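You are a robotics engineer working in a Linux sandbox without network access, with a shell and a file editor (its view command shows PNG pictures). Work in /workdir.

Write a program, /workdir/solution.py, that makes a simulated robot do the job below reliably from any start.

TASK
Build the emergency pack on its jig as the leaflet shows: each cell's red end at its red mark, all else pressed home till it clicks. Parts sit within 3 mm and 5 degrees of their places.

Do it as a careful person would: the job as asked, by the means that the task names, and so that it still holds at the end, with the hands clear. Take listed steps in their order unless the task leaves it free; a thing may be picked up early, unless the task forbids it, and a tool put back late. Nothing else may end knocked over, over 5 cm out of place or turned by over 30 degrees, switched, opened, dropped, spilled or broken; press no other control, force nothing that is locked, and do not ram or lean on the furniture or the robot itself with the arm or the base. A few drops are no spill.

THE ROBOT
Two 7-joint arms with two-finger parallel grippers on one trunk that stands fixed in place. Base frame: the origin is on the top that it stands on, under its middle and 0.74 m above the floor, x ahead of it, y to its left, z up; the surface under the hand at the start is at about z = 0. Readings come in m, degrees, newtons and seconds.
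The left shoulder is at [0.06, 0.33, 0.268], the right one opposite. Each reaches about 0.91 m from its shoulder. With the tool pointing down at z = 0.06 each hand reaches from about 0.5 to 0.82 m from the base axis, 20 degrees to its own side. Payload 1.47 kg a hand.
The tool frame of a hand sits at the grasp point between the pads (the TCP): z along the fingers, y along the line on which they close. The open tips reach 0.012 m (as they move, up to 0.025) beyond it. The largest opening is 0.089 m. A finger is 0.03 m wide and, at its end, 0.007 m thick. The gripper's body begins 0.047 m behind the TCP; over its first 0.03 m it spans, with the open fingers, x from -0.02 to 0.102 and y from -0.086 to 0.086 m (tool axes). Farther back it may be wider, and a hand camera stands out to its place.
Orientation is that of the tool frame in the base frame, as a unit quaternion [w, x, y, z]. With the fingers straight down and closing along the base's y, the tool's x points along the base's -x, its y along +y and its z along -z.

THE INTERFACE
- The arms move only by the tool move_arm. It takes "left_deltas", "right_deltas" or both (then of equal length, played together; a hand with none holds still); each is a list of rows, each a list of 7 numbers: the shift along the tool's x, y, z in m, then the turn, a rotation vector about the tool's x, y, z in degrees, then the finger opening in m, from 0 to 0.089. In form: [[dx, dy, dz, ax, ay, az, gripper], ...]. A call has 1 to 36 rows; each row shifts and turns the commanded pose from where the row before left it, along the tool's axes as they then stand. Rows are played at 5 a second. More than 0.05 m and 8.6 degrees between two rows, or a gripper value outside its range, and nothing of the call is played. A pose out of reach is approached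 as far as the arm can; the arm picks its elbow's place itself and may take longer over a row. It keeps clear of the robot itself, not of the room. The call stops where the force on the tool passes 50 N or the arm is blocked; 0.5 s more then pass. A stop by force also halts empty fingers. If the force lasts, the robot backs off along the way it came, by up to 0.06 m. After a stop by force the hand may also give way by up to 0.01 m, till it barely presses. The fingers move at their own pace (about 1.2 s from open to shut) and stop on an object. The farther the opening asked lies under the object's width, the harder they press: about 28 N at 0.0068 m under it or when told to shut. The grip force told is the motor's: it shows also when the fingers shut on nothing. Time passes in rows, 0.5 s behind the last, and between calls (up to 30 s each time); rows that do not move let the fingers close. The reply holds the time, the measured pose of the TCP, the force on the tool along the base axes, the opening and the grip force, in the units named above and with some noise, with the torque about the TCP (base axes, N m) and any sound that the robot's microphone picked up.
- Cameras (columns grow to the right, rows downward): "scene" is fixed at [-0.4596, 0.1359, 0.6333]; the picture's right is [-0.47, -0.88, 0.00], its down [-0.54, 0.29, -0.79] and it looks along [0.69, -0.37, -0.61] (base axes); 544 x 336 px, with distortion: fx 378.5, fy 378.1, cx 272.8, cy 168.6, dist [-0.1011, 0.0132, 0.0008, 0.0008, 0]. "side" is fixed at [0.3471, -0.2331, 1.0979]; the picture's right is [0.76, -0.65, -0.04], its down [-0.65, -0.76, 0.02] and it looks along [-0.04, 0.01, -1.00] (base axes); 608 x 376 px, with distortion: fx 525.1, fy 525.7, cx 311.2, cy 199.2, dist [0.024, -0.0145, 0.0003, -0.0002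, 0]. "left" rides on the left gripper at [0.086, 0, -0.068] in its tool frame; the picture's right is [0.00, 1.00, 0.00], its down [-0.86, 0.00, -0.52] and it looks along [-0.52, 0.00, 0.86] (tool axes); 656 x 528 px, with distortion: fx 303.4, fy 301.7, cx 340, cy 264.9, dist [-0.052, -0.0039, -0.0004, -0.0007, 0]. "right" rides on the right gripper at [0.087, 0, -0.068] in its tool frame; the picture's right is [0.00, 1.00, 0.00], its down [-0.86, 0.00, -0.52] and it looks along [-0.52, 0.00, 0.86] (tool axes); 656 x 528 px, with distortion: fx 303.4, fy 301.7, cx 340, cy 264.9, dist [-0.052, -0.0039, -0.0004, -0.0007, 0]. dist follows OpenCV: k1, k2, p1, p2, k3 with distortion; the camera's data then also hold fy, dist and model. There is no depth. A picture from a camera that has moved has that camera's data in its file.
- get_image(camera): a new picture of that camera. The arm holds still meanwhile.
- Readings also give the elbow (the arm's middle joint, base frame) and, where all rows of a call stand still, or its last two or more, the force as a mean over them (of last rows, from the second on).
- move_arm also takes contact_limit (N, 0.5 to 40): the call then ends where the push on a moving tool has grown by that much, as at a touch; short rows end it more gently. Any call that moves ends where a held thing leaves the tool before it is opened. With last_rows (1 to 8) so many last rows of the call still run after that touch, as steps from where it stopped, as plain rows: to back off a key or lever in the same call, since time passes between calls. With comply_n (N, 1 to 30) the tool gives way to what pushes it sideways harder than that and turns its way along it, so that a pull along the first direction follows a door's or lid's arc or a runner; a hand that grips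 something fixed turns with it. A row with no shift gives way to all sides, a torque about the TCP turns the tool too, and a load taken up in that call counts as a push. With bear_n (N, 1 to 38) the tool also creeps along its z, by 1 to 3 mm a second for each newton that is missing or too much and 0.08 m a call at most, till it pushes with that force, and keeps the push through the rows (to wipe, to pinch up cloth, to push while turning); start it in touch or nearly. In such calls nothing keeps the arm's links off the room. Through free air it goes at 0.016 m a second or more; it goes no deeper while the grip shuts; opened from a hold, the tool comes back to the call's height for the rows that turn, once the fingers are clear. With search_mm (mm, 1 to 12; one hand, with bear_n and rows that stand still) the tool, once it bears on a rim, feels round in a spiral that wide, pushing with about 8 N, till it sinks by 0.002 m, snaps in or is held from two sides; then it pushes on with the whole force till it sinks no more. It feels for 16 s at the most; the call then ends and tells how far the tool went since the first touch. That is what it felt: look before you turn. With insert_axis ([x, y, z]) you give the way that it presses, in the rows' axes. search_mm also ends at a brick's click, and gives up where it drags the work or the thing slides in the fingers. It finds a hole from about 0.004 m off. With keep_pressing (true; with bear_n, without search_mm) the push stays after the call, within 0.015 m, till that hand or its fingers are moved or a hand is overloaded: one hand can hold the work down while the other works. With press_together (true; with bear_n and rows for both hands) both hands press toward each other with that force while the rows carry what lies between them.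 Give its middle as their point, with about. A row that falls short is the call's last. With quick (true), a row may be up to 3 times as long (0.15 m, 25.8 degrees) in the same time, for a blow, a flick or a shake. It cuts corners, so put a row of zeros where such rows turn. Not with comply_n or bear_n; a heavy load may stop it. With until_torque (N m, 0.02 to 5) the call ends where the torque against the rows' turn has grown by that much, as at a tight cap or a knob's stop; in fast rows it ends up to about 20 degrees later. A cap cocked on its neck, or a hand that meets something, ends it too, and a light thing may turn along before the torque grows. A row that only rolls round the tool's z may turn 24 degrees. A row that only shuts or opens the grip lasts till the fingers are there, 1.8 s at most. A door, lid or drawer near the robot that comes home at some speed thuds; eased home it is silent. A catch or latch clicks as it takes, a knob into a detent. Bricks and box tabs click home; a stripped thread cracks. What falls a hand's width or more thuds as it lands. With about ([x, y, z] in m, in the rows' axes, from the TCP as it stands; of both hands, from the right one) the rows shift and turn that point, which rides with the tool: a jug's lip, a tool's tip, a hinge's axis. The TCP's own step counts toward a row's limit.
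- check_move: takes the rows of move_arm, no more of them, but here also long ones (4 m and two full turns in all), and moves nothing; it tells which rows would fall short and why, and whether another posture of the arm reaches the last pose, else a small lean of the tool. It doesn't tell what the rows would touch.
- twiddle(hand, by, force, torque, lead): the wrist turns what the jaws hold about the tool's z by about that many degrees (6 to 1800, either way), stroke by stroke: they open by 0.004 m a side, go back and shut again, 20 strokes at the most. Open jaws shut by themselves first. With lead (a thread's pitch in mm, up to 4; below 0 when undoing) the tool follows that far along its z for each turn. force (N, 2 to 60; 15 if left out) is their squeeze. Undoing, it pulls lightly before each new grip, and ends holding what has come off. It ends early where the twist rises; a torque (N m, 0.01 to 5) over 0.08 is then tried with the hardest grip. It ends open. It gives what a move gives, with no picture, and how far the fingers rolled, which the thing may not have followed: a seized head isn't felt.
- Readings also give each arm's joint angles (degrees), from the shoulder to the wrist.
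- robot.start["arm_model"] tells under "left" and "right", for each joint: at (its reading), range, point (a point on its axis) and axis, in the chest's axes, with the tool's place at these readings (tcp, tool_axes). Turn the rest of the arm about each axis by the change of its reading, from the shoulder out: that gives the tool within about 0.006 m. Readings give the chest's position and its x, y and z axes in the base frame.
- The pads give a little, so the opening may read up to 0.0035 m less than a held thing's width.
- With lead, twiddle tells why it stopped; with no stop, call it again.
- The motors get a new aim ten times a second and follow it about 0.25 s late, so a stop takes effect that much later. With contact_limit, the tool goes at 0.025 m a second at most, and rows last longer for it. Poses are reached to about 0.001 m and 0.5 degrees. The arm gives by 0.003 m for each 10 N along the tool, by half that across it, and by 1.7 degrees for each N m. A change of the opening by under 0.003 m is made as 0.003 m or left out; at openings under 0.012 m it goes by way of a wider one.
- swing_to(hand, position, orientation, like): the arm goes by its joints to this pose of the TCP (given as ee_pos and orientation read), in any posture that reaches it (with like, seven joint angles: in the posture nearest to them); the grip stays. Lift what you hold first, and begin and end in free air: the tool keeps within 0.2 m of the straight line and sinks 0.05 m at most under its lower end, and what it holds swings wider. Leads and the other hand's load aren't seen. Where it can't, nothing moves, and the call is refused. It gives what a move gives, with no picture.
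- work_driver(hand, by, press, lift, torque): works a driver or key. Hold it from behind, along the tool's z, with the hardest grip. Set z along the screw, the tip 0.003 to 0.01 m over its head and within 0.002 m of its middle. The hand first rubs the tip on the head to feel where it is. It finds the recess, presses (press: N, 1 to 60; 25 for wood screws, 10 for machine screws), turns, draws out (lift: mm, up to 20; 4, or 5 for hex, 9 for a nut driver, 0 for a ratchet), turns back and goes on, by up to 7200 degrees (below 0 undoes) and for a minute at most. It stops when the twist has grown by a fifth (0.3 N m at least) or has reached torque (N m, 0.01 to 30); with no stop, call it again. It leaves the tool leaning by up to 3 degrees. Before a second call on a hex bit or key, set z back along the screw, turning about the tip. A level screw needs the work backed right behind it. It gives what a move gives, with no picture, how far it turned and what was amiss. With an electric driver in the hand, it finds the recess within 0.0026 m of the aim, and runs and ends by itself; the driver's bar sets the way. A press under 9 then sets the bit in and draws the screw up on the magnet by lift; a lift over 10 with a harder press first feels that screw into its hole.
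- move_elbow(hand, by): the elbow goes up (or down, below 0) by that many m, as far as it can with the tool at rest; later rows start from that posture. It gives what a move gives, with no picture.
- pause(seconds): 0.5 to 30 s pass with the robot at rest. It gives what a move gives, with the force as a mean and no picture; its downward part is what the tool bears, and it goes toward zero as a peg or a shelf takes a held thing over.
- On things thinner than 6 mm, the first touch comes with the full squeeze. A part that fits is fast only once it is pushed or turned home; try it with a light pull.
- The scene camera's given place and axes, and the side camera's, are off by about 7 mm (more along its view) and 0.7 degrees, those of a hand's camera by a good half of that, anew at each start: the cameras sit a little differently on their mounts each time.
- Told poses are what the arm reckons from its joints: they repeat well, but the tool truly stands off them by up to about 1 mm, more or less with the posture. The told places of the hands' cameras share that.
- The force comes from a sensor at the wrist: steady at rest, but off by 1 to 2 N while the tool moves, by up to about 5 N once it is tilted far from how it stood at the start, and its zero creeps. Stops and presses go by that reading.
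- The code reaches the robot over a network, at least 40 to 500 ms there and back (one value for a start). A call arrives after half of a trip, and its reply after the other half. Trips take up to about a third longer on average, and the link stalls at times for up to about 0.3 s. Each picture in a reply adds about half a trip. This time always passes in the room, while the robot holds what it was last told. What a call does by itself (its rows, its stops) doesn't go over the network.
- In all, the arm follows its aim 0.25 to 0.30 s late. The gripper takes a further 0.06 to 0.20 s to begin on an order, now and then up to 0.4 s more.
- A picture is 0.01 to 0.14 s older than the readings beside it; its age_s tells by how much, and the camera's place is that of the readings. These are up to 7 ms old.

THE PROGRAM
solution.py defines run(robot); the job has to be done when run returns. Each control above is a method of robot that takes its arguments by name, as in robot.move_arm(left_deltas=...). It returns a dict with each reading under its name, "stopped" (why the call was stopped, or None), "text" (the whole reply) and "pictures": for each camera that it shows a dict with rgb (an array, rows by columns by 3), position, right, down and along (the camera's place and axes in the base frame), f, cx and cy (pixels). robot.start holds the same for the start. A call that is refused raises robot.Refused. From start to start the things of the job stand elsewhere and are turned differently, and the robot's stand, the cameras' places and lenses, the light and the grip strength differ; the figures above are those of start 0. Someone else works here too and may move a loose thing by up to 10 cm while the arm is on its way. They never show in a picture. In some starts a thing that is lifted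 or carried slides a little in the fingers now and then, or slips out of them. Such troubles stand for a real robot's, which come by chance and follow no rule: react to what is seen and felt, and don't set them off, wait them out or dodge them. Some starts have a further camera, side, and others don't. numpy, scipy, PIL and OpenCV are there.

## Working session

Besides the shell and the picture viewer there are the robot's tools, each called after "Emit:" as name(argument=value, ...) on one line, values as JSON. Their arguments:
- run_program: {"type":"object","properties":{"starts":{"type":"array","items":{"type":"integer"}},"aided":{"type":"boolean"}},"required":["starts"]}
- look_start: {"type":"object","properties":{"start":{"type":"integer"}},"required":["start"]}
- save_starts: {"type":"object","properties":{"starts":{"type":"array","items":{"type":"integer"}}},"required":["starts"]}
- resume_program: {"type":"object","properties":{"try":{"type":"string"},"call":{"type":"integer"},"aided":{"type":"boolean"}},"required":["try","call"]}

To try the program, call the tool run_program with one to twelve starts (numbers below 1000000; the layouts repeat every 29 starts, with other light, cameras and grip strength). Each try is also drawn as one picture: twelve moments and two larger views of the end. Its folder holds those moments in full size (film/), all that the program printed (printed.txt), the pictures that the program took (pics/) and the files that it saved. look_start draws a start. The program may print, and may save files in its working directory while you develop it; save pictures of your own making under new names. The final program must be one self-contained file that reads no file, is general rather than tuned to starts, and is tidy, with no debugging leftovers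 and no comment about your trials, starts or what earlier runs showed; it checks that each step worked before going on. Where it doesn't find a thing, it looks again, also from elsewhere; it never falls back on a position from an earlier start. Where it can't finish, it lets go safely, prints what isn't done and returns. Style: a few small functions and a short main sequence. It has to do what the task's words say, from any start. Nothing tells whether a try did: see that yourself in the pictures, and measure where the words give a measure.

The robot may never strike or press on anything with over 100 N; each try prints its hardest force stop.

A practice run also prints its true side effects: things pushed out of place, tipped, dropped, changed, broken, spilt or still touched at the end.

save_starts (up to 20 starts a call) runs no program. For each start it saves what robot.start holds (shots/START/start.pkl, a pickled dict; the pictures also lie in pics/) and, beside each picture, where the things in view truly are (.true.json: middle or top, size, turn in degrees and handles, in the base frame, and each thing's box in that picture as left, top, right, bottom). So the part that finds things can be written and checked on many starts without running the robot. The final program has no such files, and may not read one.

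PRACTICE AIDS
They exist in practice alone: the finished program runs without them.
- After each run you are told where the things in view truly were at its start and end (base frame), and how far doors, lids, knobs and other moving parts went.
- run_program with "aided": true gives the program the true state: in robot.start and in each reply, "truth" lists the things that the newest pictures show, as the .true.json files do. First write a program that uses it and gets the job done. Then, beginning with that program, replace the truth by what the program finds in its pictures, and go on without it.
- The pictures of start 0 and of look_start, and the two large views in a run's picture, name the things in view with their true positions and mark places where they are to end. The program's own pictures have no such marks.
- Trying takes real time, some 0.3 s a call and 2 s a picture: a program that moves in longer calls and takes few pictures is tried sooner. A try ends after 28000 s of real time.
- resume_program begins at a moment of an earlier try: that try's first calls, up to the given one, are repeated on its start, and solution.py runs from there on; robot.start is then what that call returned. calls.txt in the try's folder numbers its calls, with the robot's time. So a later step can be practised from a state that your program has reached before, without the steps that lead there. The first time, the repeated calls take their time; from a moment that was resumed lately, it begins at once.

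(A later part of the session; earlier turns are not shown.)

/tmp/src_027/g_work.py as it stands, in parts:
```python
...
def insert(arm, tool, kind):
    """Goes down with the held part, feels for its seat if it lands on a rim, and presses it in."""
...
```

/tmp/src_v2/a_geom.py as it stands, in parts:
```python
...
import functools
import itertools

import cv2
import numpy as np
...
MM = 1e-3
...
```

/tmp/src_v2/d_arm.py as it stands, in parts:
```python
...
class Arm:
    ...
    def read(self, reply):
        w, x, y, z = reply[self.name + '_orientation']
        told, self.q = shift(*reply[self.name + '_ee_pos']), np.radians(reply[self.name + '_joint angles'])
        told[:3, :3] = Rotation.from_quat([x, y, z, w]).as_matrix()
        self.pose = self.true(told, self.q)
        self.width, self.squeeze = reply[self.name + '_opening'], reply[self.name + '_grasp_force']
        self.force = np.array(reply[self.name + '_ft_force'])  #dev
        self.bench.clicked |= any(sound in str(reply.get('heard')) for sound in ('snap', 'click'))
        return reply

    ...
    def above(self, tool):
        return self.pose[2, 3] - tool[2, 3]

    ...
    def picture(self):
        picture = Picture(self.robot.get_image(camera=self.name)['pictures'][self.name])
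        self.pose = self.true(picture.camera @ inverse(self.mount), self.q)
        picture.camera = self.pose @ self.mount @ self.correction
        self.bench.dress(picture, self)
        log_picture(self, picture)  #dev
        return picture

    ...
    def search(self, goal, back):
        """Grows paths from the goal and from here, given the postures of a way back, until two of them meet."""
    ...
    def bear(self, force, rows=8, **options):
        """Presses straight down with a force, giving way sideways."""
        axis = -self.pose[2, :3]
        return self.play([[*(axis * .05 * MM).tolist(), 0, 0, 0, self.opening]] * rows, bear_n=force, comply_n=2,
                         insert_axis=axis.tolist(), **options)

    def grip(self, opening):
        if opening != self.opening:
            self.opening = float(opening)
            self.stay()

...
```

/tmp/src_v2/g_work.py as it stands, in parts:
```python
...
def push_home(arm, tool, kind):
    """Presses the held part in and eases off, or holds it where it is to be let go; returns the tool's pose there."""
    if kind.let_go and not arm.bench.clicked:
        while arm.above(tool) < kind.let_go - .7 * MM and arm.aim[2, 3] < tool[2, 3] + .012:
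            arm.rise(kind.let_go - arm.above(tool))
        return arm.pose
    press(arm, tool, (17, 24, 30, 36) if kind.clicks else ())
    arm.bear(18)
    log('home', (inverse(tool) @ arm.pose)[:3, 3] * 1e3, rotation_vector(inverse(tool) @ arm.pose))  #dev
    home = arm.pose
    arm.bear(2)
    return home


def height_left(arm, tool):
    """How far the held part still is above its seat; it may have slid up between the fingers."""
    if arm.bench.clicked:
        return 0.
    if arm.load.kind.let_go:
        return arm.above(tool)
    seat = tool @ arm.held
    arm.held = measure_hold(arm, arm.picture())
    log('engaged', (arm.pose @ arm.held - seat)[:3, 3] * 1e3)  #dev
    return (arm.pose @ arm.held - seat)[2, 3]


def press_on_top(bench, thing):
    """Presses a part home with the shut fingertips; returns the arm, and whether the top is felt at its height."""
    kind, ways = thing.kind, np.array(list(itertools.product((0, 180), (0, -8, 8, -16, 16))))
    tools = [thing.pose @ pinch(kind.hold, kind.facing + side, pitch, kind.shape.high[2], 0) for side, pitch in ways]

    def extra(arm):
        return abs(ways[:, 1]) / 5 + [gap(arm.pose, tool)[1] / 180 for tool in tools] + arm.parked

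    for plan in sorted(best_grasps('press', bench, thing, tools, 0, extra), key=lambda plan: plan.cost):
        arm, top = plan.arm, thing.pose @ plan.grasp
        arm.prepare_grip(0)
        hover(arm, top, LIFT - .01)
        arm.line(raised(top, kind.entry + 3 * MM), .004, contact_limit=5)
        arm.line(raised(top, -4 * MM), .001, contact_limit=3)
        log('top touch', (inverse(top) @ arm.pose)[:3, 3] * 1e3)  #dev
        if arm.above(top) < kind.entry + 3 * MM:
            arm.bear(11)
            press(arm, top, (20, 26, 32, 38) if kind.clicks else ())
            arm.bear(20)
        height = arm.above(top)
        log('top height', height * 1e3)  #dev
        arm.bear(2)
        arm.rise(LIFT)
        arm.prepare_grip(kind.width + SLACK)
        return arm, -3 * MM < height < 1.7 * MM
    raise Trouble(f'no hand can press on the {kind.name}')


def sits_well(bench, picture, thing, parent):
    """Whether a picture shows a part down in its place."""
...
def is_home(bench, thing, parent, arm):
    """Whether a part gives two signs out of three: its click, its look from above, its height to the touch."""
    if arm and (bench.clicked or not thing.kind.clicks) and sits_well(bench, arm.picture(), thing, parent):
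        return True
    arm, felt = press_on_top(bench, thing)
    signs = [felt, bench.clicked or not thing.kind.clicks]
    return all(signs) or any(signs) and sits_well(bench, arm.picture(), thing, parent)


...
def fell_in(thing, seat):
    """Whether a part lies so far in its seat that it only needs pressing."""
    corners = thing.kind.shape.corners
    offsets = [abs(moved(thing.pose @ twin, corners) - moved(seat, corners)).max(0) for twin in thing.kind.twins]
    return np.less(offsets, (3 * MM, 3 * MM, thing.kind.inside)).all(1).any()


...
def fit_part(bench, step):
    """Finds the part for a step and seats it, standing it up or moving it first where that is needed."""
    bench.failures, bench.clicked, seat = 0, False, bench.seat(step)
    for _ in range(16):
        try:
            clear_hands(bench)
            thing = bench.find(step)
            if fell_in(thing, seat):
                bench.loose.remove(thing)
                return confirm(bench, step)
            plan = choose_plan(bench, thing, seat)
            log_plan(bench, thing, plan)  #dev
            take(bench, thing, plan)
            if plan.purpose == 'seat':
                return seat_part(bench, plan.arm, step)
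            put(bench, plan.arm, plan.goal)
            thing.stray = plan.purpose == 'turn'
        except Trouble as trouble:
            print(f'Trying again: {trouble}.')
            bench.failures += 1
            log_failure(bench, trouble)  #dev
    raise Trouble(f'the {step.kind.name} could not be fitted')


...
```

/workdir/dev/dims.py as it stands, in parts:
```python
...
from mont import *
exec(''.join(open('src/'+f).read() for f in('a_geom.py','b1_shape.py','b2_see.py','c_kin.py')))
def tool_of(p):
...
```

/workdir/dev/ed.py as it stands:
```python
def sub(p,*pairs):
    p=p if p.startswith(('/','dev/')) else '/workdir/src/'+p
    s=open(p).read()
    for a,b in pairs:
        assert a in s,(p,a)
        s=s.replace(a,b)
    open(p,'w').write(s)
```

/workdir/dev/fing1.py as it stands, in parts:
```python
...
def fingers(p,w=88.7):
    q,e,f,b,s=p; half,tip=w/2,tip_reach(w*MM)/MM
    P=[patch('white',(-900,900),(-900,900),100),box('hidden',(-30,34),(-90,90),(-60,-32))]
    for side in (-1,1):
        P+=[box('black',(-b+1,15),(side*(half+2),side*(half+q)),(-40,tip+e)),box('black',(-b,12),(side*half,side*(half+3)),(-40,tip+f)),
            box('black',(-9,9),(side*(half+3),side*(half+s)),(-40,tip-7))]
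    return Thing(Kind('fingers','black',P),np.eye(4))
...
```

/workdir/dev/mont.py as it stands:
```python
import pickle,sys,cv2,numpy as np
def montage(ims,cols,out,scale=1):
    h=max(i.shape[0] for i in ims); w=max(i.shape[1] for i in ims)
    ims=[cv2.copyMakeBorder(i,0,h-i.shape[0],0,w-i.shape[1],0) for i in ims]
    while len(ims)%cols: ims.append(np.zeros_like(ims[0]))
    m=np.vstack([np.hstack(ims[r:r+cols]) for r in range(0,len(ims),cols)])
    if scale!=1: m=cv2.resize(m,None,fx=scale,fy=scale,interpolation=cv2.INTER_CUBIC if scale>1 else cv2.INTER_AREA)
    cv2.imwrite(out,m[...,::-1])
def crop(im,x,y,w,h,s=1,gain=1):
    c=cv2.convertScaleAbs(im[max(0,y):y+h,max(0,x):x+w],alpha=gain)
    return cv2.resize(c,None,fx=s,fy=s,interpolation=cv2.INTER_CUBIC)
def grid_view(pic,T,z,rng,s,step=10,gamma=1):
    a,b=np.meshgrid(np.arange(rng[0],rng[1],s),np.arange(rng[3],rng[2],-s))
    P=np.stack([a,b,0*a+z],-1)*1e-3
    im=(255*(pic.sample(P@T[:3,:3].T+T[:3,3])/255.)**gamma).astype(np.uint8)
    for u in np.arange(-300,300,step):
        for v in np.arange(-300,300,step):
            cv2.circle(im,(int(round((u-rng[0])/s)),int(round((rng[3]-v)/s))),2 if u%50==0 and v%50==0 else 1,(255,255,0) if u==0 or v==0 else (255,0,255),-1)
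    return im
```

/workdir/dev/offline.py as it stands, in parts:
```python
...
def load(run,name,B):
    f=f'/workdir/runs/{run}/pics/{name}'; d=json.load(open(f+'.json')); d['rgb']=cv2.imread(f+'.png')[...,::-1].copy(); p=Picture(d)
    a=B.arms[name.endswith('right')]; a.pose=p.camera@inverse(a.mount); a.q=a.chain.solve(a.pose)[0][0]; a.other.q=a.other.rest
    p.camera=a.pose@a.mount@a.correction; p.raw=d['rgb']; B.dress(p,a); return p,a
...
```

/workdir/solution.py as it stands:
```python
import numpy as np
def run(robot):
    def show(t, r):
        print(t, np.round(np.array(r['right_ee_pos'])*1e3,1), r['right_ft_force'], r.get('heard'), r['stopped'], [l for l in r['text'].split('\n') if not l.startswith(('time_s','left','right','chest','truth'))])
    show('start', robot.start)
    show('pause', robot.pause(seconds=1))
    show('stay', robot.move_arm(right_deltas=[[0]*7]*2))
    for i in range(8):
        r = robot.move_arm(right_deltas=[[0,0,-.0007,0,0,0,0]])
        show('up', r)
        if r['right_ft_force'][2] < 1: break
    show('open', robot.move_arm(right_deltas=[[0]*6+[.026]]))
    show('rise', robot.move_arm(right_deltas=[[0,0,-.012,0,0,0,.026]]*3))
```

```bash
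cd /workdir; ./r <<'E'
from ed import *
sub('d_arm.py',
("""        self.bench.clicked |= any(sound in str(reply.get('heard')) for sound in ('snap', 'click'))
""",
"""        for sound in re.findall('snap|click|pop', str(reply.get('heard'))):  # a push fit pops as it comes loose
            self.bench.clicked = sound != 'pop'
"""),
("""    def grip(self, opening):
""",
"""    def ease_off(self):
        \"\"\"Takes the push off in stages; all at once, the hand would jerk up and pull the part out again.\"\"\"
        for force in (11, 6.5, 3.5):
            self.bear(force, 6)

    def grip(self, opening):
"""))
sub('a_geom.py', ("import itertools\n", "import itertools\nimport re\n"))
sub('g_work.py',
("""    home = arm.pose
    arm.bear(2)
""", """    home = arm.pose
    arm.ease_off()
"""),
("""            arm.bear(20)
        height = arm.above(top)
        log('top height', height * 1e3)  #dev
        arm.bear(2)
""", """            arm.bear(20)
            height = arm.above(top)
            arm.ease_off()
        log('top height', height * 1e3)  #dev
"""),
("""        if arm.above(top) < kind.entry + 3 * MM:
""", """        height = arm.above(top)
        if height < kind.entry + 3 * MM:
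"""),
('''    """Whether a part gives two signs out of three: its click, its look from above, its height to the touch."""
''', '''    """Whether a part has clicked, if it is a push fit, and is down in its place by its look or to the touch."""
'''),
("""    signs = [felt, bench.clicked or not thing.kind.clicks]
    return all(signs) or any(signs) and sits_well(bench, arm.picture(), thing, parent)
""", """    return (bench.clicked or not thing.kind.clicks) and (felt or sits_well(bench, arm.picture(), thing, parent))
"""),
("""            if fell_in(thing, seat):
""", """            if fell_in(thing, seat) and (bench.clicked or bench.failures % 3 < 2):  # or else it is taken out again
"""),
("""    return (arm.pose @ arm.held - seat)[2, 3]
""", """    offset = (arm.pose @ arm.held - seat)[:3, 3]
    return np.inf if arm.load.kind.clicks and np.linalg.norm(offset[:2]) > 2.5 * MM else offset[2]
"""),
('''    """How far the held part still is above its seat; it may have slid up between the fingers."""''',
 '''    """How far the held part still is above its seat, unless it is beside it; it may have slid between the fingers."""'''),
)
E
grep -n "engaged" runs/05[27]*/log.txt | awk '{print}' | head -0
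python3 - <<'E'
import glob,re
# no-click 'engaged' events of clicking kinds
for f in sorted(glob.glob('/workdir/runs/0[3-5]*/log.txt')):
    st=None
    L=open(f).read().split('\n')
    for i,l in enumerate(L):
        m=re.search(r'STATE \d+ (\w+)',l)
        if m: st=m[1]
        if 'engaged' in l and st not in('case','board','cell',None):
            print(f[14:28],st,l, '| next snap:', any('snap' in x for x in L[i:i+16]))
E
```

```text
030_start13/lo cord [427] engaged [0.31 0.1  3.28] | next snap: True
030_start13/lo cord [504] engaged [ 0.2  -0.37  3.6 ] | next snap: True
030_start16/lo cord [332] engaged [-0.63  0.63  3.14] | next snap: True
030_start16/lo cord [413] engaged [-0.9   0.44  1.39] | next snap: True
030_start17/lo cord [374] engaged [0.44 0.27 2.96] | next snap: True
030_start17/lo cord [439] engaged [2.96 0.03 5.3 ] | next snap: False
030_start17/lo cord [451] engaged [3.36 0.2  5.42] | next snap: False
030_start17/lo cord [463] engaged [ 3.75 -0.55  7.15] | next snap: False
030_start17/lo cord [526] engaged [ 1.4  -0.24  5.52] | next snap: False
030_start17/lo cord [538] engaged [ 3.03 -0.64  6.  ] | next snap: True
030_start17/lo button [829] engaged [-0.46 -0.92 -9.77] | next snap: True
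030_start18/lo cord [461] engaged [-0.5  -0.17  2.35] | next snap: True
030_start18/lo cord [511] engaged [-0.34  0.32 -1.18] | next snap: True
030_start3/log cord [393] engaged [ 0.14 -0.35  2.72] | next snap: True
030_start3/log cord [466] engaged [1.   0.66 2.59] | next snap: True
030_start7/log orange [320] engaged [-2.62  1.01 -2.11] | next snap: False
030_start7/log cord [585] engaged [-1.   -0.84  3.56] | next snap: True
030_start7/log cord [644] engaged [2.59 0.42 4.57] | next snap: True
041_start153/l button [664] engaged [-0.61 -0.76  0.52] | next snap: True
042_start174/l button [641] engaged [-0.76 -0.09  1.92] | next snap: True
045_start189/l button [749] engaged [-1.02 -0.41  2.21] | next snap: False
```

```bash
cd /workdir; python3 dev/build.py final && python3 dev/lint.py; cat > dev/x_pop.py <<'E'
_ease = Arm.ease_off
def _rough(self):
    if self.load:
        self.bear(25); self.bear(1)
    else:
        _ease(self)
Arm.ease_off = _rough
E
python3 dev/build.py resume=057_start215:720 extra=dev/x_pop.py
```

```text
2160 lines
lines 2161 over 120: 0 max 120
long adjust 29
unused run
long search 30
long dress 27
stored only []
blank runs [] dev []
2405 lines
```

Emit:
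resume_program(try="057_start215", call=720, aided=true)

```text
start 215: the program ran to its end; ended at 1568 s after 67 calls; force stops 0; side effects: none; picture: runs/066_start215/film.png
truly, at the start (base frame, m): white pack case middle [0.172, 0.138, 0.008], turned -89.0 degrees; charger board middle [0.312, 0.401, 0.01], turned 151.0 degrees; yellow cell middle [0.161, -0.081, 0.015], turned -92.0 degrees; yellow cell middle [0.159, -0.129, 0.015], turned -92.0 degrees; yellow cell middle [0.158, -0.177, 0.015], turned -92.0 degrees; blue relay middle [0.389, 0.121, 0.009], turned -130.0 degrees; red fuse middle [0.379, 0.21, 0.006], turned -94.0 degrees; orange mains terminal middle [0.137, 0.375, 0.007], turned 36.0 degrees; green lamp terminal middle [0.179, 0.532, 0.007], turned 20.0 degrees; cord grip middle [0.206, 0.351, 0.006], turned 111.0 degrees; cord grip middle [0.051, 0.059, 0.006], turned 32.0 degrees; long pack lid middle [0.483, -0.125, 0.015], turned -133.0 degrees; grey terminal cover middle [0.0, -0.173, 0.015], turned 100.0 degrees; red test button middle [0.352, -0.032, 0.007], turned -148.0 degrees; green charge lens middle [0.007, 0.104, 0.007], turned 77.0 degrees; emergency pack leaflet middle [0.548, 0.233, 0.133], turned -90.0 degrees
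truly, at the end (base frame, m): white pack case middle [0.277, 0.126, 0.018], turned -92.0 degrees; charger board middle [0.278, 0.168, 0.026], turned -91.0 degrees; yellow cell middle [0.277, 0.092, 0.025], turned -91.0 degrees; yellow cell middle [0.275, 0.058, 0.025], turned -92.0 degrees; yellow cell middle [0.276, 0.023, 0.025], turned -92.0 degrees; blue relay middle [0.288, 0.173, 0.027], turned 89.0 degrees; red fuse middle [0.265, 0.173, 0.026], turned 88.0 degrees; orange mains terminal middle [0.29, 0.21, 0.026], turned 88.0 degrees; green lamp terminal middle [0.268, 0.21, 0.026], turned 89.0 degrees; cord grip middle [0.291, 0.236, 0.023], turned 88.0 degrees; cord grip middle [0.268, 0.237, 0.023], turned 88.0 degrees; long pack lid middle [0.276, 0.094, 0.029], turned -92.0 degrees; grey terminal cover middle [0.279, 0.224, 0.029], turned -92.0 degrees; red test button middle [0.278, 0.164, 0.047], turned -105.0 degrees; green charge lens middle [0.277, 0.129, 0.047], turned 74.0 degrees
The pack is built.
calls 787 t 1568.0 cpu 6
```

```bash
cd /workdir; f=$(ls -d runs/*215 | tail -1); grep -n "bear_n\|heard\|top\|sits\|truth\|engaged\|STATE" $f/log.txt | cut -c1-170
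```

```text
1:[720] STATE 13 lens t 0.0 cpu 1.65
9:[732] truth green charge lens [ 0.6  -0.41  0.1 ] yaw 77.0 -88.82 tilt 0
18:[741]     r 9 [ 1.77 -0.03  8.21] {'contact_limit': 3} z 72.94 e [-0.7  0.  -4.3] F [ 0.3 -0.3  0.7] w 15.6 27.9 stopped in row 6 (right hand): touch
20:[742]     r 8 [ 0.09 -0.    0.39] {'bear_n': 10} z 72.74 e [ 0.6  0.3 -0.3] F [-1.3 -1.5 10.8] w 15.6 27.7 
22:[743]     r 8 [ 0.08 -0.    0.39] {'bear_n': 17} z 72.64 e [-0.2 -0.1 -0.3] F [-0.8 -1.1 16.7] w 15.6 28.0 
24:[744]     r 8 [ 0.08 -0.    0.39] {'bear_n': 17} z 72.64 e [-0.1  0.1 -0.4] F [-0.8 -1.  16.8] w 15.6 27.5 
26:[745]     r 8 [ 0.08 -0.    0.39] {'bear_n': 24} z 72.54 e [-0.1 -0.2 -0.3] F [-0.6 -1.1 23.2] w 15.6 28.0 
28:[746]     r 8 [ 0.08 -0.    0.39] {'bear_n': 30} z 71.54 e [-0.3 -0.3  0.7] F [ 0.  -1.4 29.1] w 15.6 27.9 heard: snap
30:[747]     r 8 [ 0.08 -0.    0.39] {'bear_n': 18} z 71.64 e [-0.2  0.  -0.5] F [ 0.9  1.6 17. ] w 15.6 27.3 
32:[748]     r 8 [ 0.08 -0.    0.39] {'bear_n': 25} z 71.54 e [-0.1  0.  -0.3] F [ 0.  -0.6 24.4] w 15.6 27.9 
33:[749]     r 8 [ 0.08 -0.    0.39] {'bear_n': 1} z 71.94 e [-0.7 -0.6 -0.7] F [1.6 2.2 0.1] w 15.6 27.6 
36:[752] sits [-0.79 -0.84 -0.87 -0.06 -0.24 -0.04] [-0.11 -0.03 -0.08  0.21  0.07 -0.  ] 0.9
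37:[752] truth green charge lens [-0.15 -0.67 -0.1 ] yaw 74.0 -91.68 tilt 0
38:[752] STATE 14 button t 1487.2 cpu 4.0
46:[762] truth red test button [-0.65 -0.7   0.1 ] yaw -148.0 -135.77 tilt 0
55:[771]     r 9 [0.03 0.   8.4 ] {'contact_limit': 3} z 70.61 e [-0.1  0.2 -4.8] F [ 0.8 -0.2  0.8] w 15.6 28.0 stopped in row 8 (right hand): touch
57:[772]     r 8 [0.  0.  0.4] {'bear_n': 10} z 70.41 e [ 0.4  0.1 -0.2] F [ 0.4 -2.   9.8] w 15.6 27.5 
59:[773]     r 8 [-0.   0.   0.4] {'bear_n': 17} z 70.3 e [-0.2  0.1 -0.3] F [ 0.2 -0.9 15.8] w 15.6 27.9 
61:[774]     r 8 [-0.  -0.   0.4] {'bear_n': 2} z 70.7 e [-1.4 -0.8 -0.8] F [1.4 2.2 2. ] w 15.6 27.5 
62:[775]     r 4 [0. 0. 0.] {'bear_n': 12, 'search_mm': 4} z 70.2 e [ 0.9 -0.5  0.5] F [ 3.  -1.4  7.4] w 15.6 27.3 the right tool went since the first touch: [-0.0004, 0
65:[777]     r 8 [0.  0.  0.4] {'bear_n': 17} z 70.1 e [-0.1 -0.7 -0.3] F [ 1.7 -2.  16.2] w 15.6 27.9 
67:[778]     r 8 [-0.  -0.   0.4] {'bear_n': 24} z 69.9 e [-0.2  0.  -0.2] F [ 1.3 -1.7 23.9] w 15.6 27.4 
69:[779]     r 8 [-0.  -0.   0.4] {'bear_n': 30} z 68.9 e [-0.4  0.3  0.6] F [ 0.8 -1.1 29.5] w 15.6 28.0 heard: snap
71:[780]     r 8 [-0.  -0.   0.4] {'bear_n': 18} z 68.9 e [-0.1  0.  -0.4] F [ 2.4  0.6 17.5] w 15.6 27.8 
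73:[781]     r 8 [-0.  -0.   0.4] {'bear_n': 25} z 68.9 e [ 0.   0.  -0.4] F [ 0.3 -1.8 25.6] w 15.6 28.1 
74:[782]     r 8 [-0.  -0.   0.4] {'bear_n': 1} z 69.1 e [-0.2 -0.1 -0.6] F [3.  3.3 0. ] w 15.6 28.1 
77:[785] sits [-0.57 -0.79 -0.99 -0.14 -0.07 -0.09] [-0.19 -0.01 -0.38  0.04  0.23 -0.01] 0.92
78:[785] truth red test button [-0.17 -0.65 -0.1 ] yaw -105.0 -91.68 tilt 0
```

```bash
cd /workdir; python3 dev/build.py final && python3 dev/lint.py && cp solution.py /tmp/solution_final_v3.py && rm -rf /tmp/src_v3 && cp -r src /tmp/src_v3; nproc; for d in runs/05[789]_* runs/06*; do echo $d $(stat -c '%y' $d/calls.txt | cut -c12-19) $(ls -tr --time-style=+%T -l $d/pics | sed -n 2p | awk '{print $6}') $(wc -l < $d/calls.txt); done; grep -n "def enter" -A22 solution.py
```

```text
2160 lines
lines 2161 over 120: 0 max 120
long adjust 29
unused run
long search 30
long dress 27
stored only []
blank runs [] dev []
2
runs/057_start202 00:00:00 00:00:00 818
runs/057_start203 00:00:00 00:00:00 695
runs/057_start204 00:00:00 00:00:00 632
runs/057_start211 00:00:00 00:00:00 728
runs/057_start215 00:00:00 00:00:00 785
runs/057_start216 00:00:00 00:00:00 806
runs/058_start217 00:00:00 00:00:00 744
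runs/058_start218 00:00:00 00:00:00 651
runs/058_start219 00:00:00 00:00:00 684
runs/058_start220 00:00:00 00:00:00 705
runs/058_start221 00:00:00 00:00:00 742
runs/058_start222 00:00:00 00:00:00 855
runs/059_start223 00:00:00 00:00:00 650
runs/059_start224 00:00:00 00:00:00 670
runs/059_start225 00:00:00 00:00:00 657
runs/059_start226 00:00:00 00:00:00 718
runs/059_start227 00:00:00 00:00:00 1213
runs/059_start228 00:00:00 00:00:00 657
runs/061_start227 00:00:00 00:00:00 810
runs/061_start229 00:00:00 00:00:00 639
runs/061_start230 00:00:00 00:00:00 689
runs/061_start231 00:00:00 00:00:00 733
runs/062_start232 00:00:00 00:00:00 854
runs/062_start233 00:00:00 00:00:00 614
runs/062_start234 00:00:00 00:00:00 726
runs/062_start235 00:00:00 00:00:00 713
runs/062_start236 00:00:00 00:00:00 721
runs/062_start237 00:00:00 00:00:00 632
runs/062_start238 00:00:00 00:00:00 636
runs/064_start204 00:00:00 00:00:00 247
runs/064_start233 00:00:00 00:00:00 247
runs/065_start215 00:00:00 791
runs/066_start215 00:00:00 00:00:00 787
1981:def enter(arm, tool, kind):
1982-    """Goes down with the held part and, if it lands on a rim, feels for its seat; False if something is in the way."""
1983-    firm = kind.clicks and not kind.let_go
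1984-    rim = kind.inside if not firm else -PLAY if kind.socket else PLAY
1985-    arm.line(raised(tool, kind.let_go or -2 * MM), .001, contact_limit=3)
1986-    touch = arm.pose
1987-    if arm.above(tool) > kind.entry + 4.5 * MM:
1988-        return False
1989-    if arm.above(tool) > rim:
1990-        press(arm, tool, (10, 17) if firm else (9,))
1991-    if not arm.bench.clicked and arm.above(touch) > -1.5 * MM and arm.above(tool) > rim:
1992-        arm.bear(2)
1993-        arm.stay(4, bear_n=12 if firm else 9, search_mm=4, insert_axis=(-arm.pose[2, :3]).tolist())
1994-        aside = (arm.pose - tool)[:2, 3]
1995-        arm.line(shift(*aside * max(0, 1 - MM / np.linalg.norm(aside)), arm.above(tool)) @ tool)
1996-    return True
1997-
1998-
1999-def push_home(arm, tool, kind):
2000-    """Presses the held part in and eases off, or holds it where it is to be let go; returns the tool's pose there."""
2001-    if kind.let_go and not arm.bench.clicked:
2002-        while arm.above(tool) < kind.let_go - .7 * MM and arm.aim[2, 3] < tool[2, 3] + .012:
2003-            arm.rise(kind.let_go - arm.above(tool))ls: cannot access 'runs/065_start215/pics': No such file or directory
```

Emit:
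run_program(starts=[239,240,241])

```text
start 239: the program ran to its end; ended at 1163 s after 678 calls; force stops 1, the hardest at 50 N; side effects: none; picture: runs/067_start239/film.png
truly, at the start (base frame, m): white pack case middle [0.133, -0.086, 0.008], turned 94.0 degrees; charger board middle [0.39, 0.16, 0.01], turned -14.0 degrees; yellow cell middle [0.224, -0.269, 0.015], turned -97.0 degrees; yellow cell middle [0.218, -0.317, 0.015], turned -97.0 degrees; yellow cell middle [0.213, -0.365, 0.015], turned -97.0 degrees; blue relay middle [0.099, 0.166, 0.009], turned 50.0 degrees; red fuse middle [0.476, 0.151, 0.006], turned -171.0 degrees; orange mains terminal middle [0.486, -0.081, 0.007], turned -155.0 degrees; green lamp terminal middle [0.491, 0.205, 0.007], turned 84.0 degrees; cord grip middle [0.363, 0.248, 0.006], turned 75.0 degrees; cord grip middle [0.249, 0.162, 0.006], turned 92.0 degrees; long pack lid middle [0.329, -0.381, 0.015], turned -78.0 degrees; grey terminal cover middle [0.471, -0.293, 0.015], turned -106.0 degrees; red test button middle [0.18, -0.455, 0.007], turned 163.0 degrees; green charge lens middle [0.289, -0.529, 0.007], turned 12.0 degrees; emergency pack leaflet middle [0.653, 0.012, 0.133], turned -102.0 degrees
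truly, at the end (base frame, m): white pack case middle [0.358, -0.074, 0.018], turned -97.0 degrees; charger board middle [0.363, -0.032, 0.026], turned -97.0 degrees; yellow cell middle [0.346, -0.174, 0.025], turned -97.0 degrees; yellow cell middle [0.351, -0.142, 0.025], turned 83.0 degrees; yellow cell middle [0.355, -0.108, 0.027], turned -98.0 degrees; blue relay middle [0.374, -0.028, 0.027], turned 83.0 degrees; red fuse middle [0.35, -0.025, 0.026], turned 83.0 degrees; orange mains terminal middle [0.379, 0.008, 0.026], turned -97.0 degrees; green lamp terminal middle [0.357, 0.011, 0.026], turned 83.0 degrees; cord grip middle [0.36, 0.038, 0.023], turned 83.0 degrees; cord grip middle [0.383, 0.035, 0.023], turned -97.0 degrees; long pack lid middle [0.354, -0.105, 0.029], turned -97.0 degrees; grey terminal cover middle [0.37, 0.024, 0.029], turned -97.0 degrees; red test button middle [0.363, -0.036, 0.047], turned -56.0 degrees; green charge lens middle [0.359, -0.07, 0.047], turned 51.0 degrees
Trying again: the cord grip is no longer where it was seen.
Trying again: the cell slipped out of the fingers.
The pack is built.

start 240: the program ran to its end; ended at 1237 s after 690 calls; force stops 0; side effects: none; picture: runs/067_start240/film.png
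truly, at the start (base frame, m): white pack case middle [0.201, -0.062, 0.008], turned -93.0 degrees; charger board middle [0.339, 0.166, 0.01], turned -81.0 degrees; yellow cell middle [0.191, -0.272, 0.015], turned -93.0 degrees; yellow cell middle [0.189, -0.32, 0.015], turned -93.0 degrees; yellow cell middle [0.187, -0.368, 0.015], turned -93.0 degrees; blue relay middle [0.472, 0.067, 0.009], turned 80.0 degrees; red fuse middle [0.41, -0.071, 0.006], turned -132.0 degrees; orange mains terminal middle [0.433, -0.024, 0.007], turned -80.0 degrees; green lamp terminal middle [0.351, 0.302, 0.007], turned 66.0 degrees; cord grip middle [0.114, -0.097, 0.006], turned -145.0 degrees; cord grip middle [0.222, 0.275, 0.006], turned -12.0 degrees; long pack lid middle [0.309, -0.342, 0.015], turned 91.0 degrees; grey terminal cover middle [0.025, -0.118, 0.015], turned -169.0 degrees; red test button middle [0.383, -0.403, 0.007], turned 2.0 degrees; green charge lens middle [0.271, -0.504, 0.007], turned -37.0 degrees; emergency pack leaflet middle [0.614, -0.094, 0.133], turned -89.0 degrees
truly, at the end (base frame, m): white pack case middle [0.311, -0.068, 0.018], turned -93.0 degrees; charger board middle [0.312, -0.025, 0.026], turned -93.0 degrees; yellow cell middle [0.307, -0.17, 0.026], turned -92.0 degrees; yellow cell middle [0.309, -0.136, 0.025], turned 87.0 degrees; blue relay middle [0.323, -0.021, 0.027], turned -93.0 degrees; red fuse middle [0.3, -0.02, 0.026], turned -93.0 degrees; orange mains terminal middle [0.326, 0.016, 0.026], turned -93.0 degrees; green lamp terminal middle [0.303, 0.017, 0.026], turned 87.0 degrees; cord grip middle [0.304, 0.044, 0.023], turned -93.0 degrees; cord grip middle [0.328, 0.042, 0.023], turned -93.0 degrees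; long pack lid middle [0.309, -0.1, 0.029], turned -93.0 degrees; grey terminal cover middle [0.315, 0.03, 0.029], turned -93.0 degrees; red test button middle [0.313, -0.03, 0.047], turned 77.0 degrees; green charge lens middle [0.311, -0.065, 0.047], turned 58.0 degrees
The pack is built.

start 241: the program ran to its end; ended at 1078 s after 691 calls; force stops 1, the hardest at 50 N; side effects: none; picture: runs/067_start241/film.png
truly, at the start (base frame, m): white pack case middle [0.487, -0.102, 0.008], turned -5.0 degrees; charger board middle [0.101, 0.139, 0.01], turned 147.0 degrees; yellow cell middle [0.675, -0.114, 0.015], turned -4.0 degrees; yellow cell middle [0.723, -0.117, 0.015], turned -4.0 degrees; yellow cell middle [0.771, -0.12, 0.015], turned -4.0 degrees; blue relay middle [0.297, 0.118, 0.009], turned 79.0 degrees; red fuse middle [0.312, -0.195, 0.006], turned -52.0 degrees; orange mains terminal middle [0.213, -0.092, 0.007], turned 121.0 degrees; green lamp terminal middle [0.189, -0.046, 0.007], turned 99.0 degrees; cord grip middle [0.269, -0.124, 0.006], turned -162.0 degrees; cord grip middle [0.257, -0.052, 0.006], turned 15.0 degrees; long pack lid middle [0.774, 0.128, 0.015], turned 77.0 degrees; grey terminal cover middle [0.859, -0.191, 0.015], turned -32.0 degrees; red test button middle [0.595, -0.239, 0.007], turned 19.0 degrees; green charge lens middle [0.617, 0.1, 0.007], turned 83.0 degrees; emergency pack leaflet middle [0.47, 0.311, 0.133], turned -10.0 degrees
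truly, at the end (base frame, m): white pack case middle [0.472, 0.01, 0.018], turned -4.0 degrees; charger board middle [0.43, 0.014, 0.026], turned -4.0 degrees; yellow cell middle [0.507, 0.009, 0.025], turned -4.0 degrees; yellow cell middle [0.54, 0.005, 0.026], turned 176.0 degrees; yellow cell middle [0.574, 0.004, 0.026], turned -4.0 degrees; blue relay middle [0.426, 0.024, 0.027], turned -4.0 degrees; red fuse middle [0.424, 0.001, 0.026], turned -4.0 degrees; orange mains terminal middle [0.389, 0.028, 0.026], turned 176.0 degrees; cord grip middle [0.362, 0.03, 0.023], turned -4.0 degrees; cord grip middle [0.361, 0.006, 0.023], turned 176.0 degrees; long pack lid middle [0.504, 0.008, 0.029], turned -4.0 degrees; grey terminal cover middle [0.375, 0.017, 0.029], turned -4.0 degrees; red test button middle [0.434, 0.013, 0.047], turned 124.0 degrees; green charge lens middle [0.469, 0.01, 0.047], turned 101.0 degrees
The pack is built.
```

```bash
cd /workdir; cmp solution.py /tmp/solution_final_v3.py; cat dev/lastpics.py; ls runs/067_start239/pics/*.png | tail -48 | xargs -n1 basename | tr '\n' ' '
```

```text
import sys,glob,os,cv2
sys.path.insert(0,'/workdir/dev')
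from mont import *
d=glob.glob(f'/workdir/runs/*_start{sys.argv[1]}')[-1]
fs=sorted(glob.glob(d+'/pics/*.png'),key=lambda f:int(os.path.basename(f).split('_')[0]))
a,b=int(sys.argv[2]),int(sys.argv[3])
ims=[]
for f in fs[a:b or None]:
    im=cv2.resize(cv2.imread(f)[...,::-1].copy(),(394,317),interpolation=cv2.INTER_AREA); cv2.putText(im,os.path.basename(f)[:-4],(5,20),0,.6,(255,255,0),2); ims.append(im)
montage(ims,5,'/workdir/view/a.png'); print(len(fs))
383_left.png 401_left.png 406_left.png 414_left.png 437_left.png 440_left.png 446_right.png 466_right.png 472_right.png 476_right.png 478_right.png 480_right.png 482_right.png 484_right.png 488_right.png 494_right.png 516_right.png 520_right.png 522_right.png 524_right.png 534_right.png 542_right.png 546_right.png 552_left.png 557_left.png 564_left.png 572_left.png 590_left.png 595_left.png 605_left.png 607_left.png 610_left.png 624_left.png 629_right.png 636_right.png 650_right.png 655_right.png 659_right.png 666_right.png 678_right.png 683_right.png 688_right.png 696_right.png 709_right.png 713_right.png 717_right.png 725_right.png 737_right.png 
```

```bash
cd /workdir; python3 dev/lastpics.py 239 -48 -18
```

```text
106
```

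View /workdir/view/a.png

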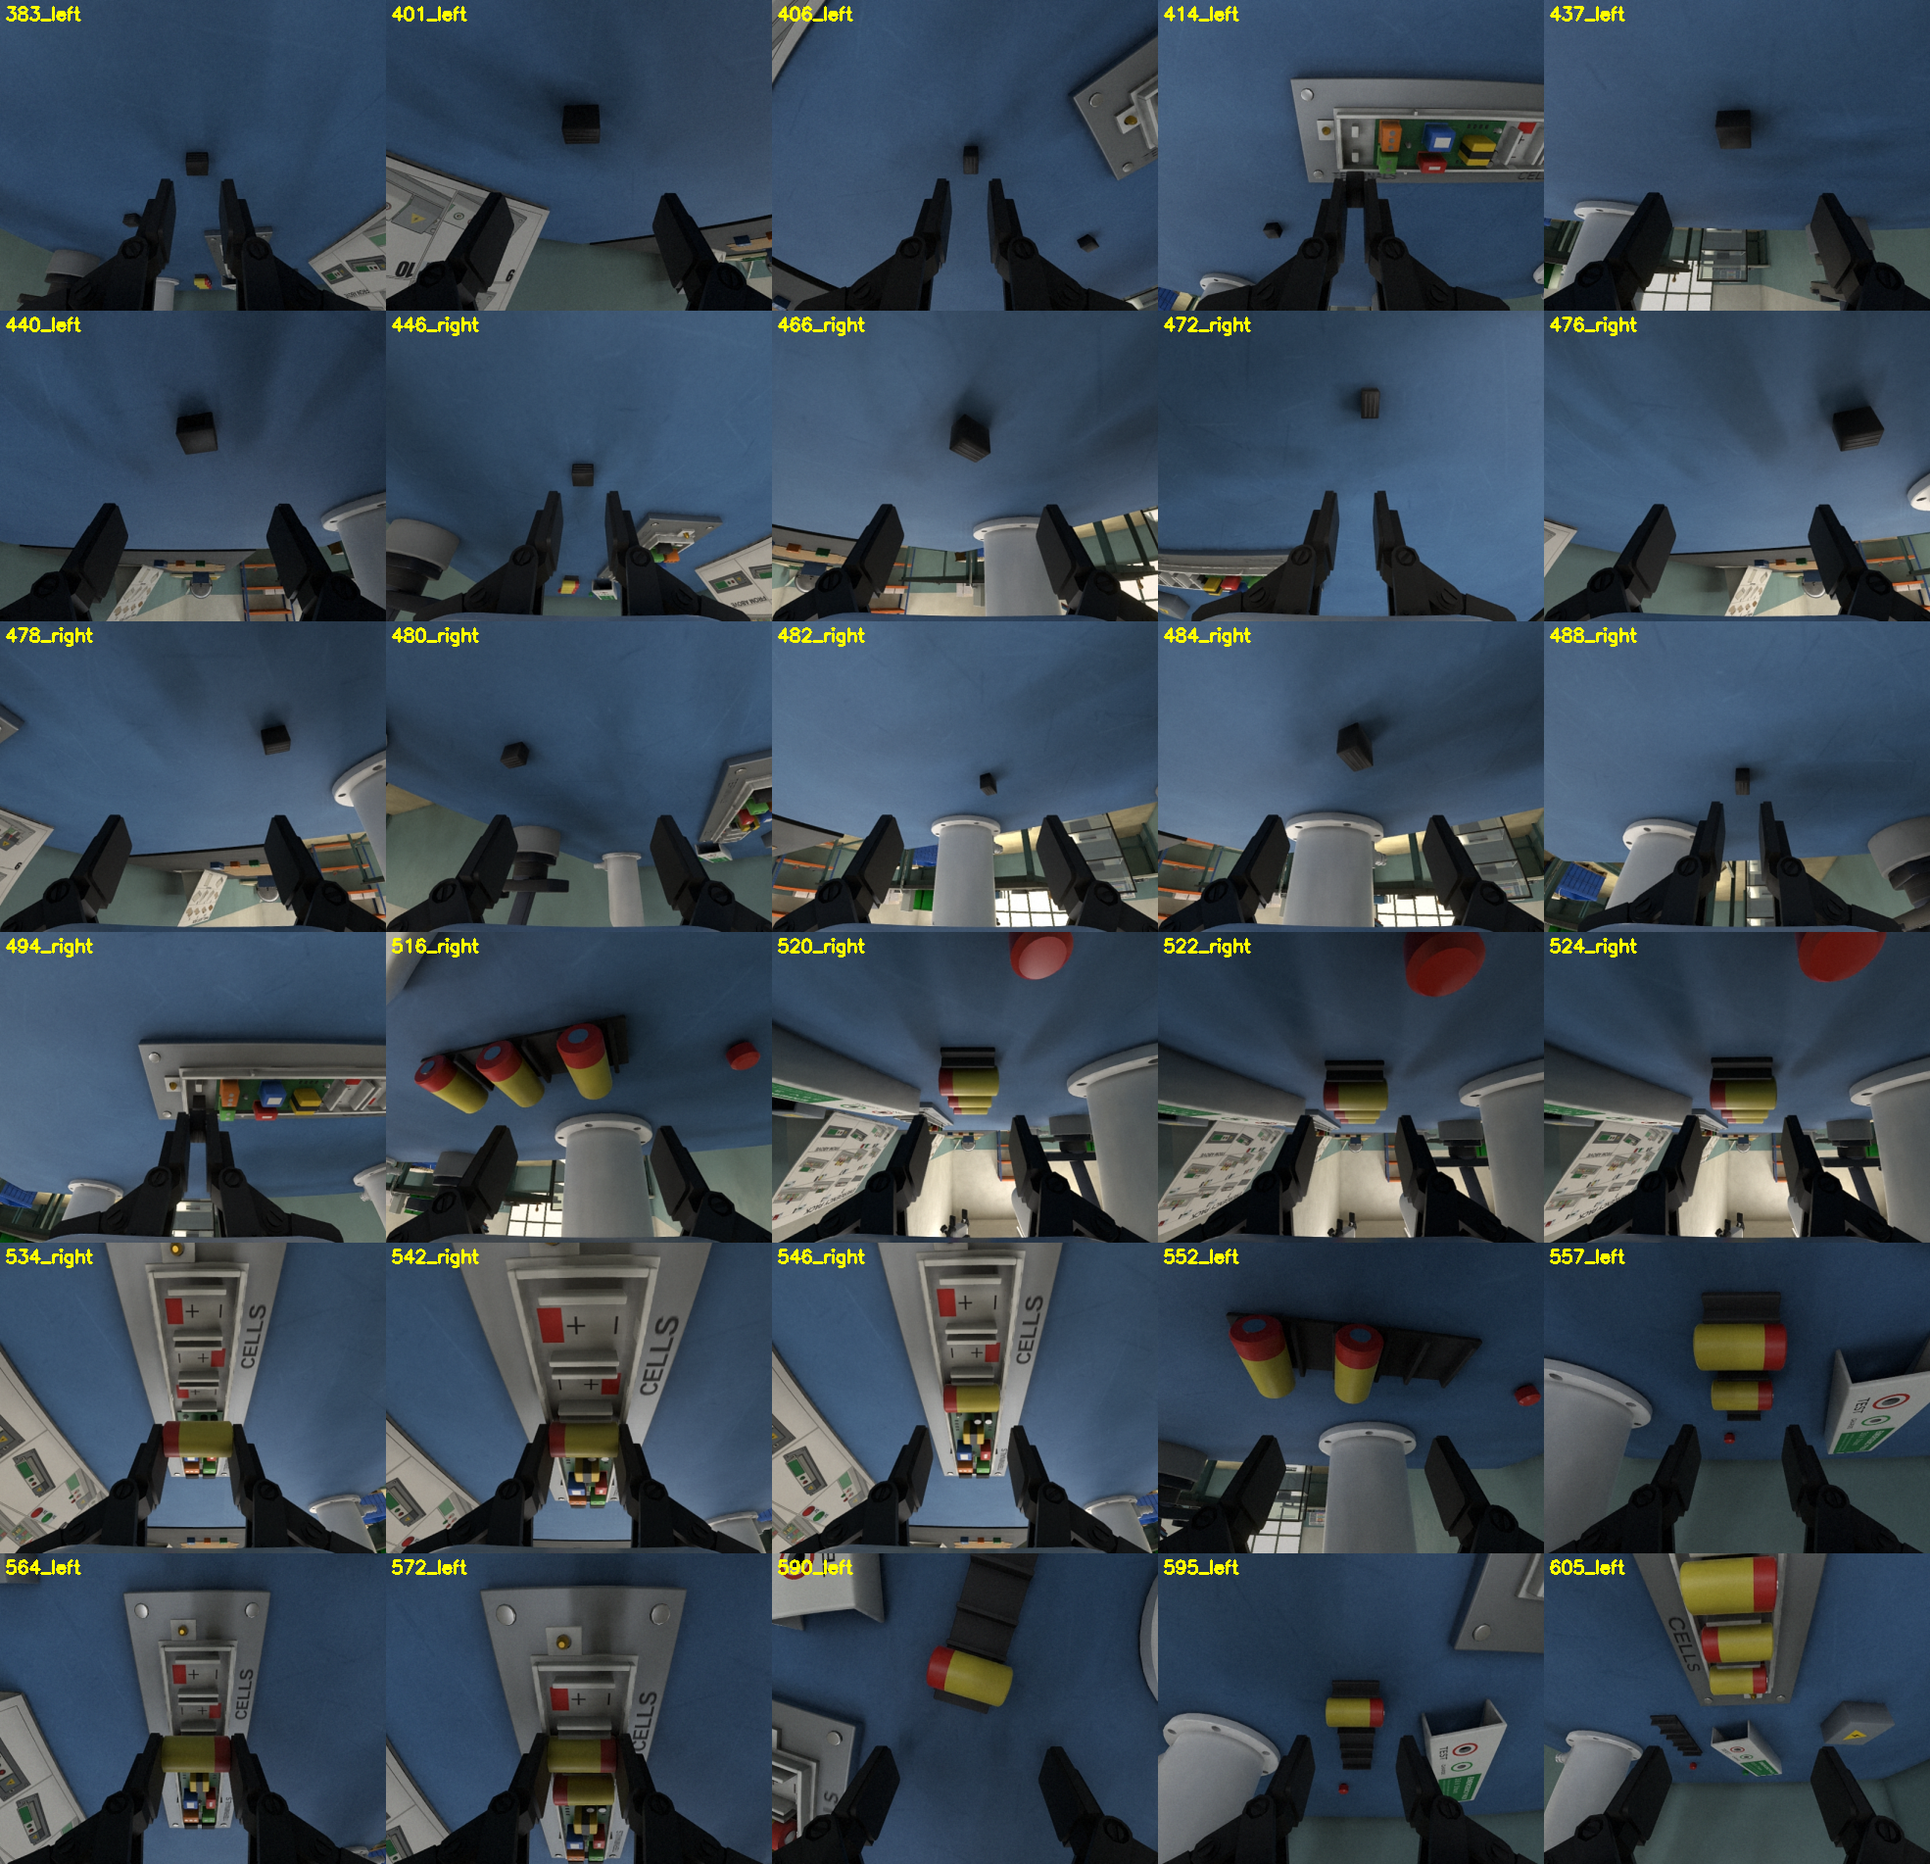

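```bash
cd /workdir; python3 - <<'E'
import sys,glob,os,cv2
sys.path.insert(0,'/workdir/dev')
from mont import *
ims=[]
def add(f,t):
    im=cv2.imread(f)[...,::-1].copy(); cv2.putText(im,t+' '+os.path.basename(f)[:-4],(5,20),0,.6,(255,255,0),2); ims.append(im)
for n in ('546_right','605_left','607_left','610_left','624_left'): add(f'runs/067_start239/pics/{n}.png','239')
for s in (240,241):
    fs=sorted(glob.glob(f'runs/067_start{s}/pics/*.png'),key=lambda f:int(os.path.basename(f).split('_')[0]))
    import numpy as np
    def yellow(f):
        h=cv2.cvtColor(cv2.imread(f),cv2.COLOR_BGR2HSV); return ((h[...,0]>20)&(h[...,0]<35)&(h[...,1]>130)).sum()
    def orange(f):
        h=cv2.cvtColor(cv2.imread(f),cv2.COLOR_BGR2HSV); return ((h[...,0]>8)&(h[...,0]<18)&(h[...,1]>170))[:380].sum()
    add(max(fs[-22:-14],key=yellow),str(s)); add(max(fs[-14:-6],key=orange),str(s))
montage(ims,3,'/workdir/view/a.png')
E
```

```text
(no output)
```

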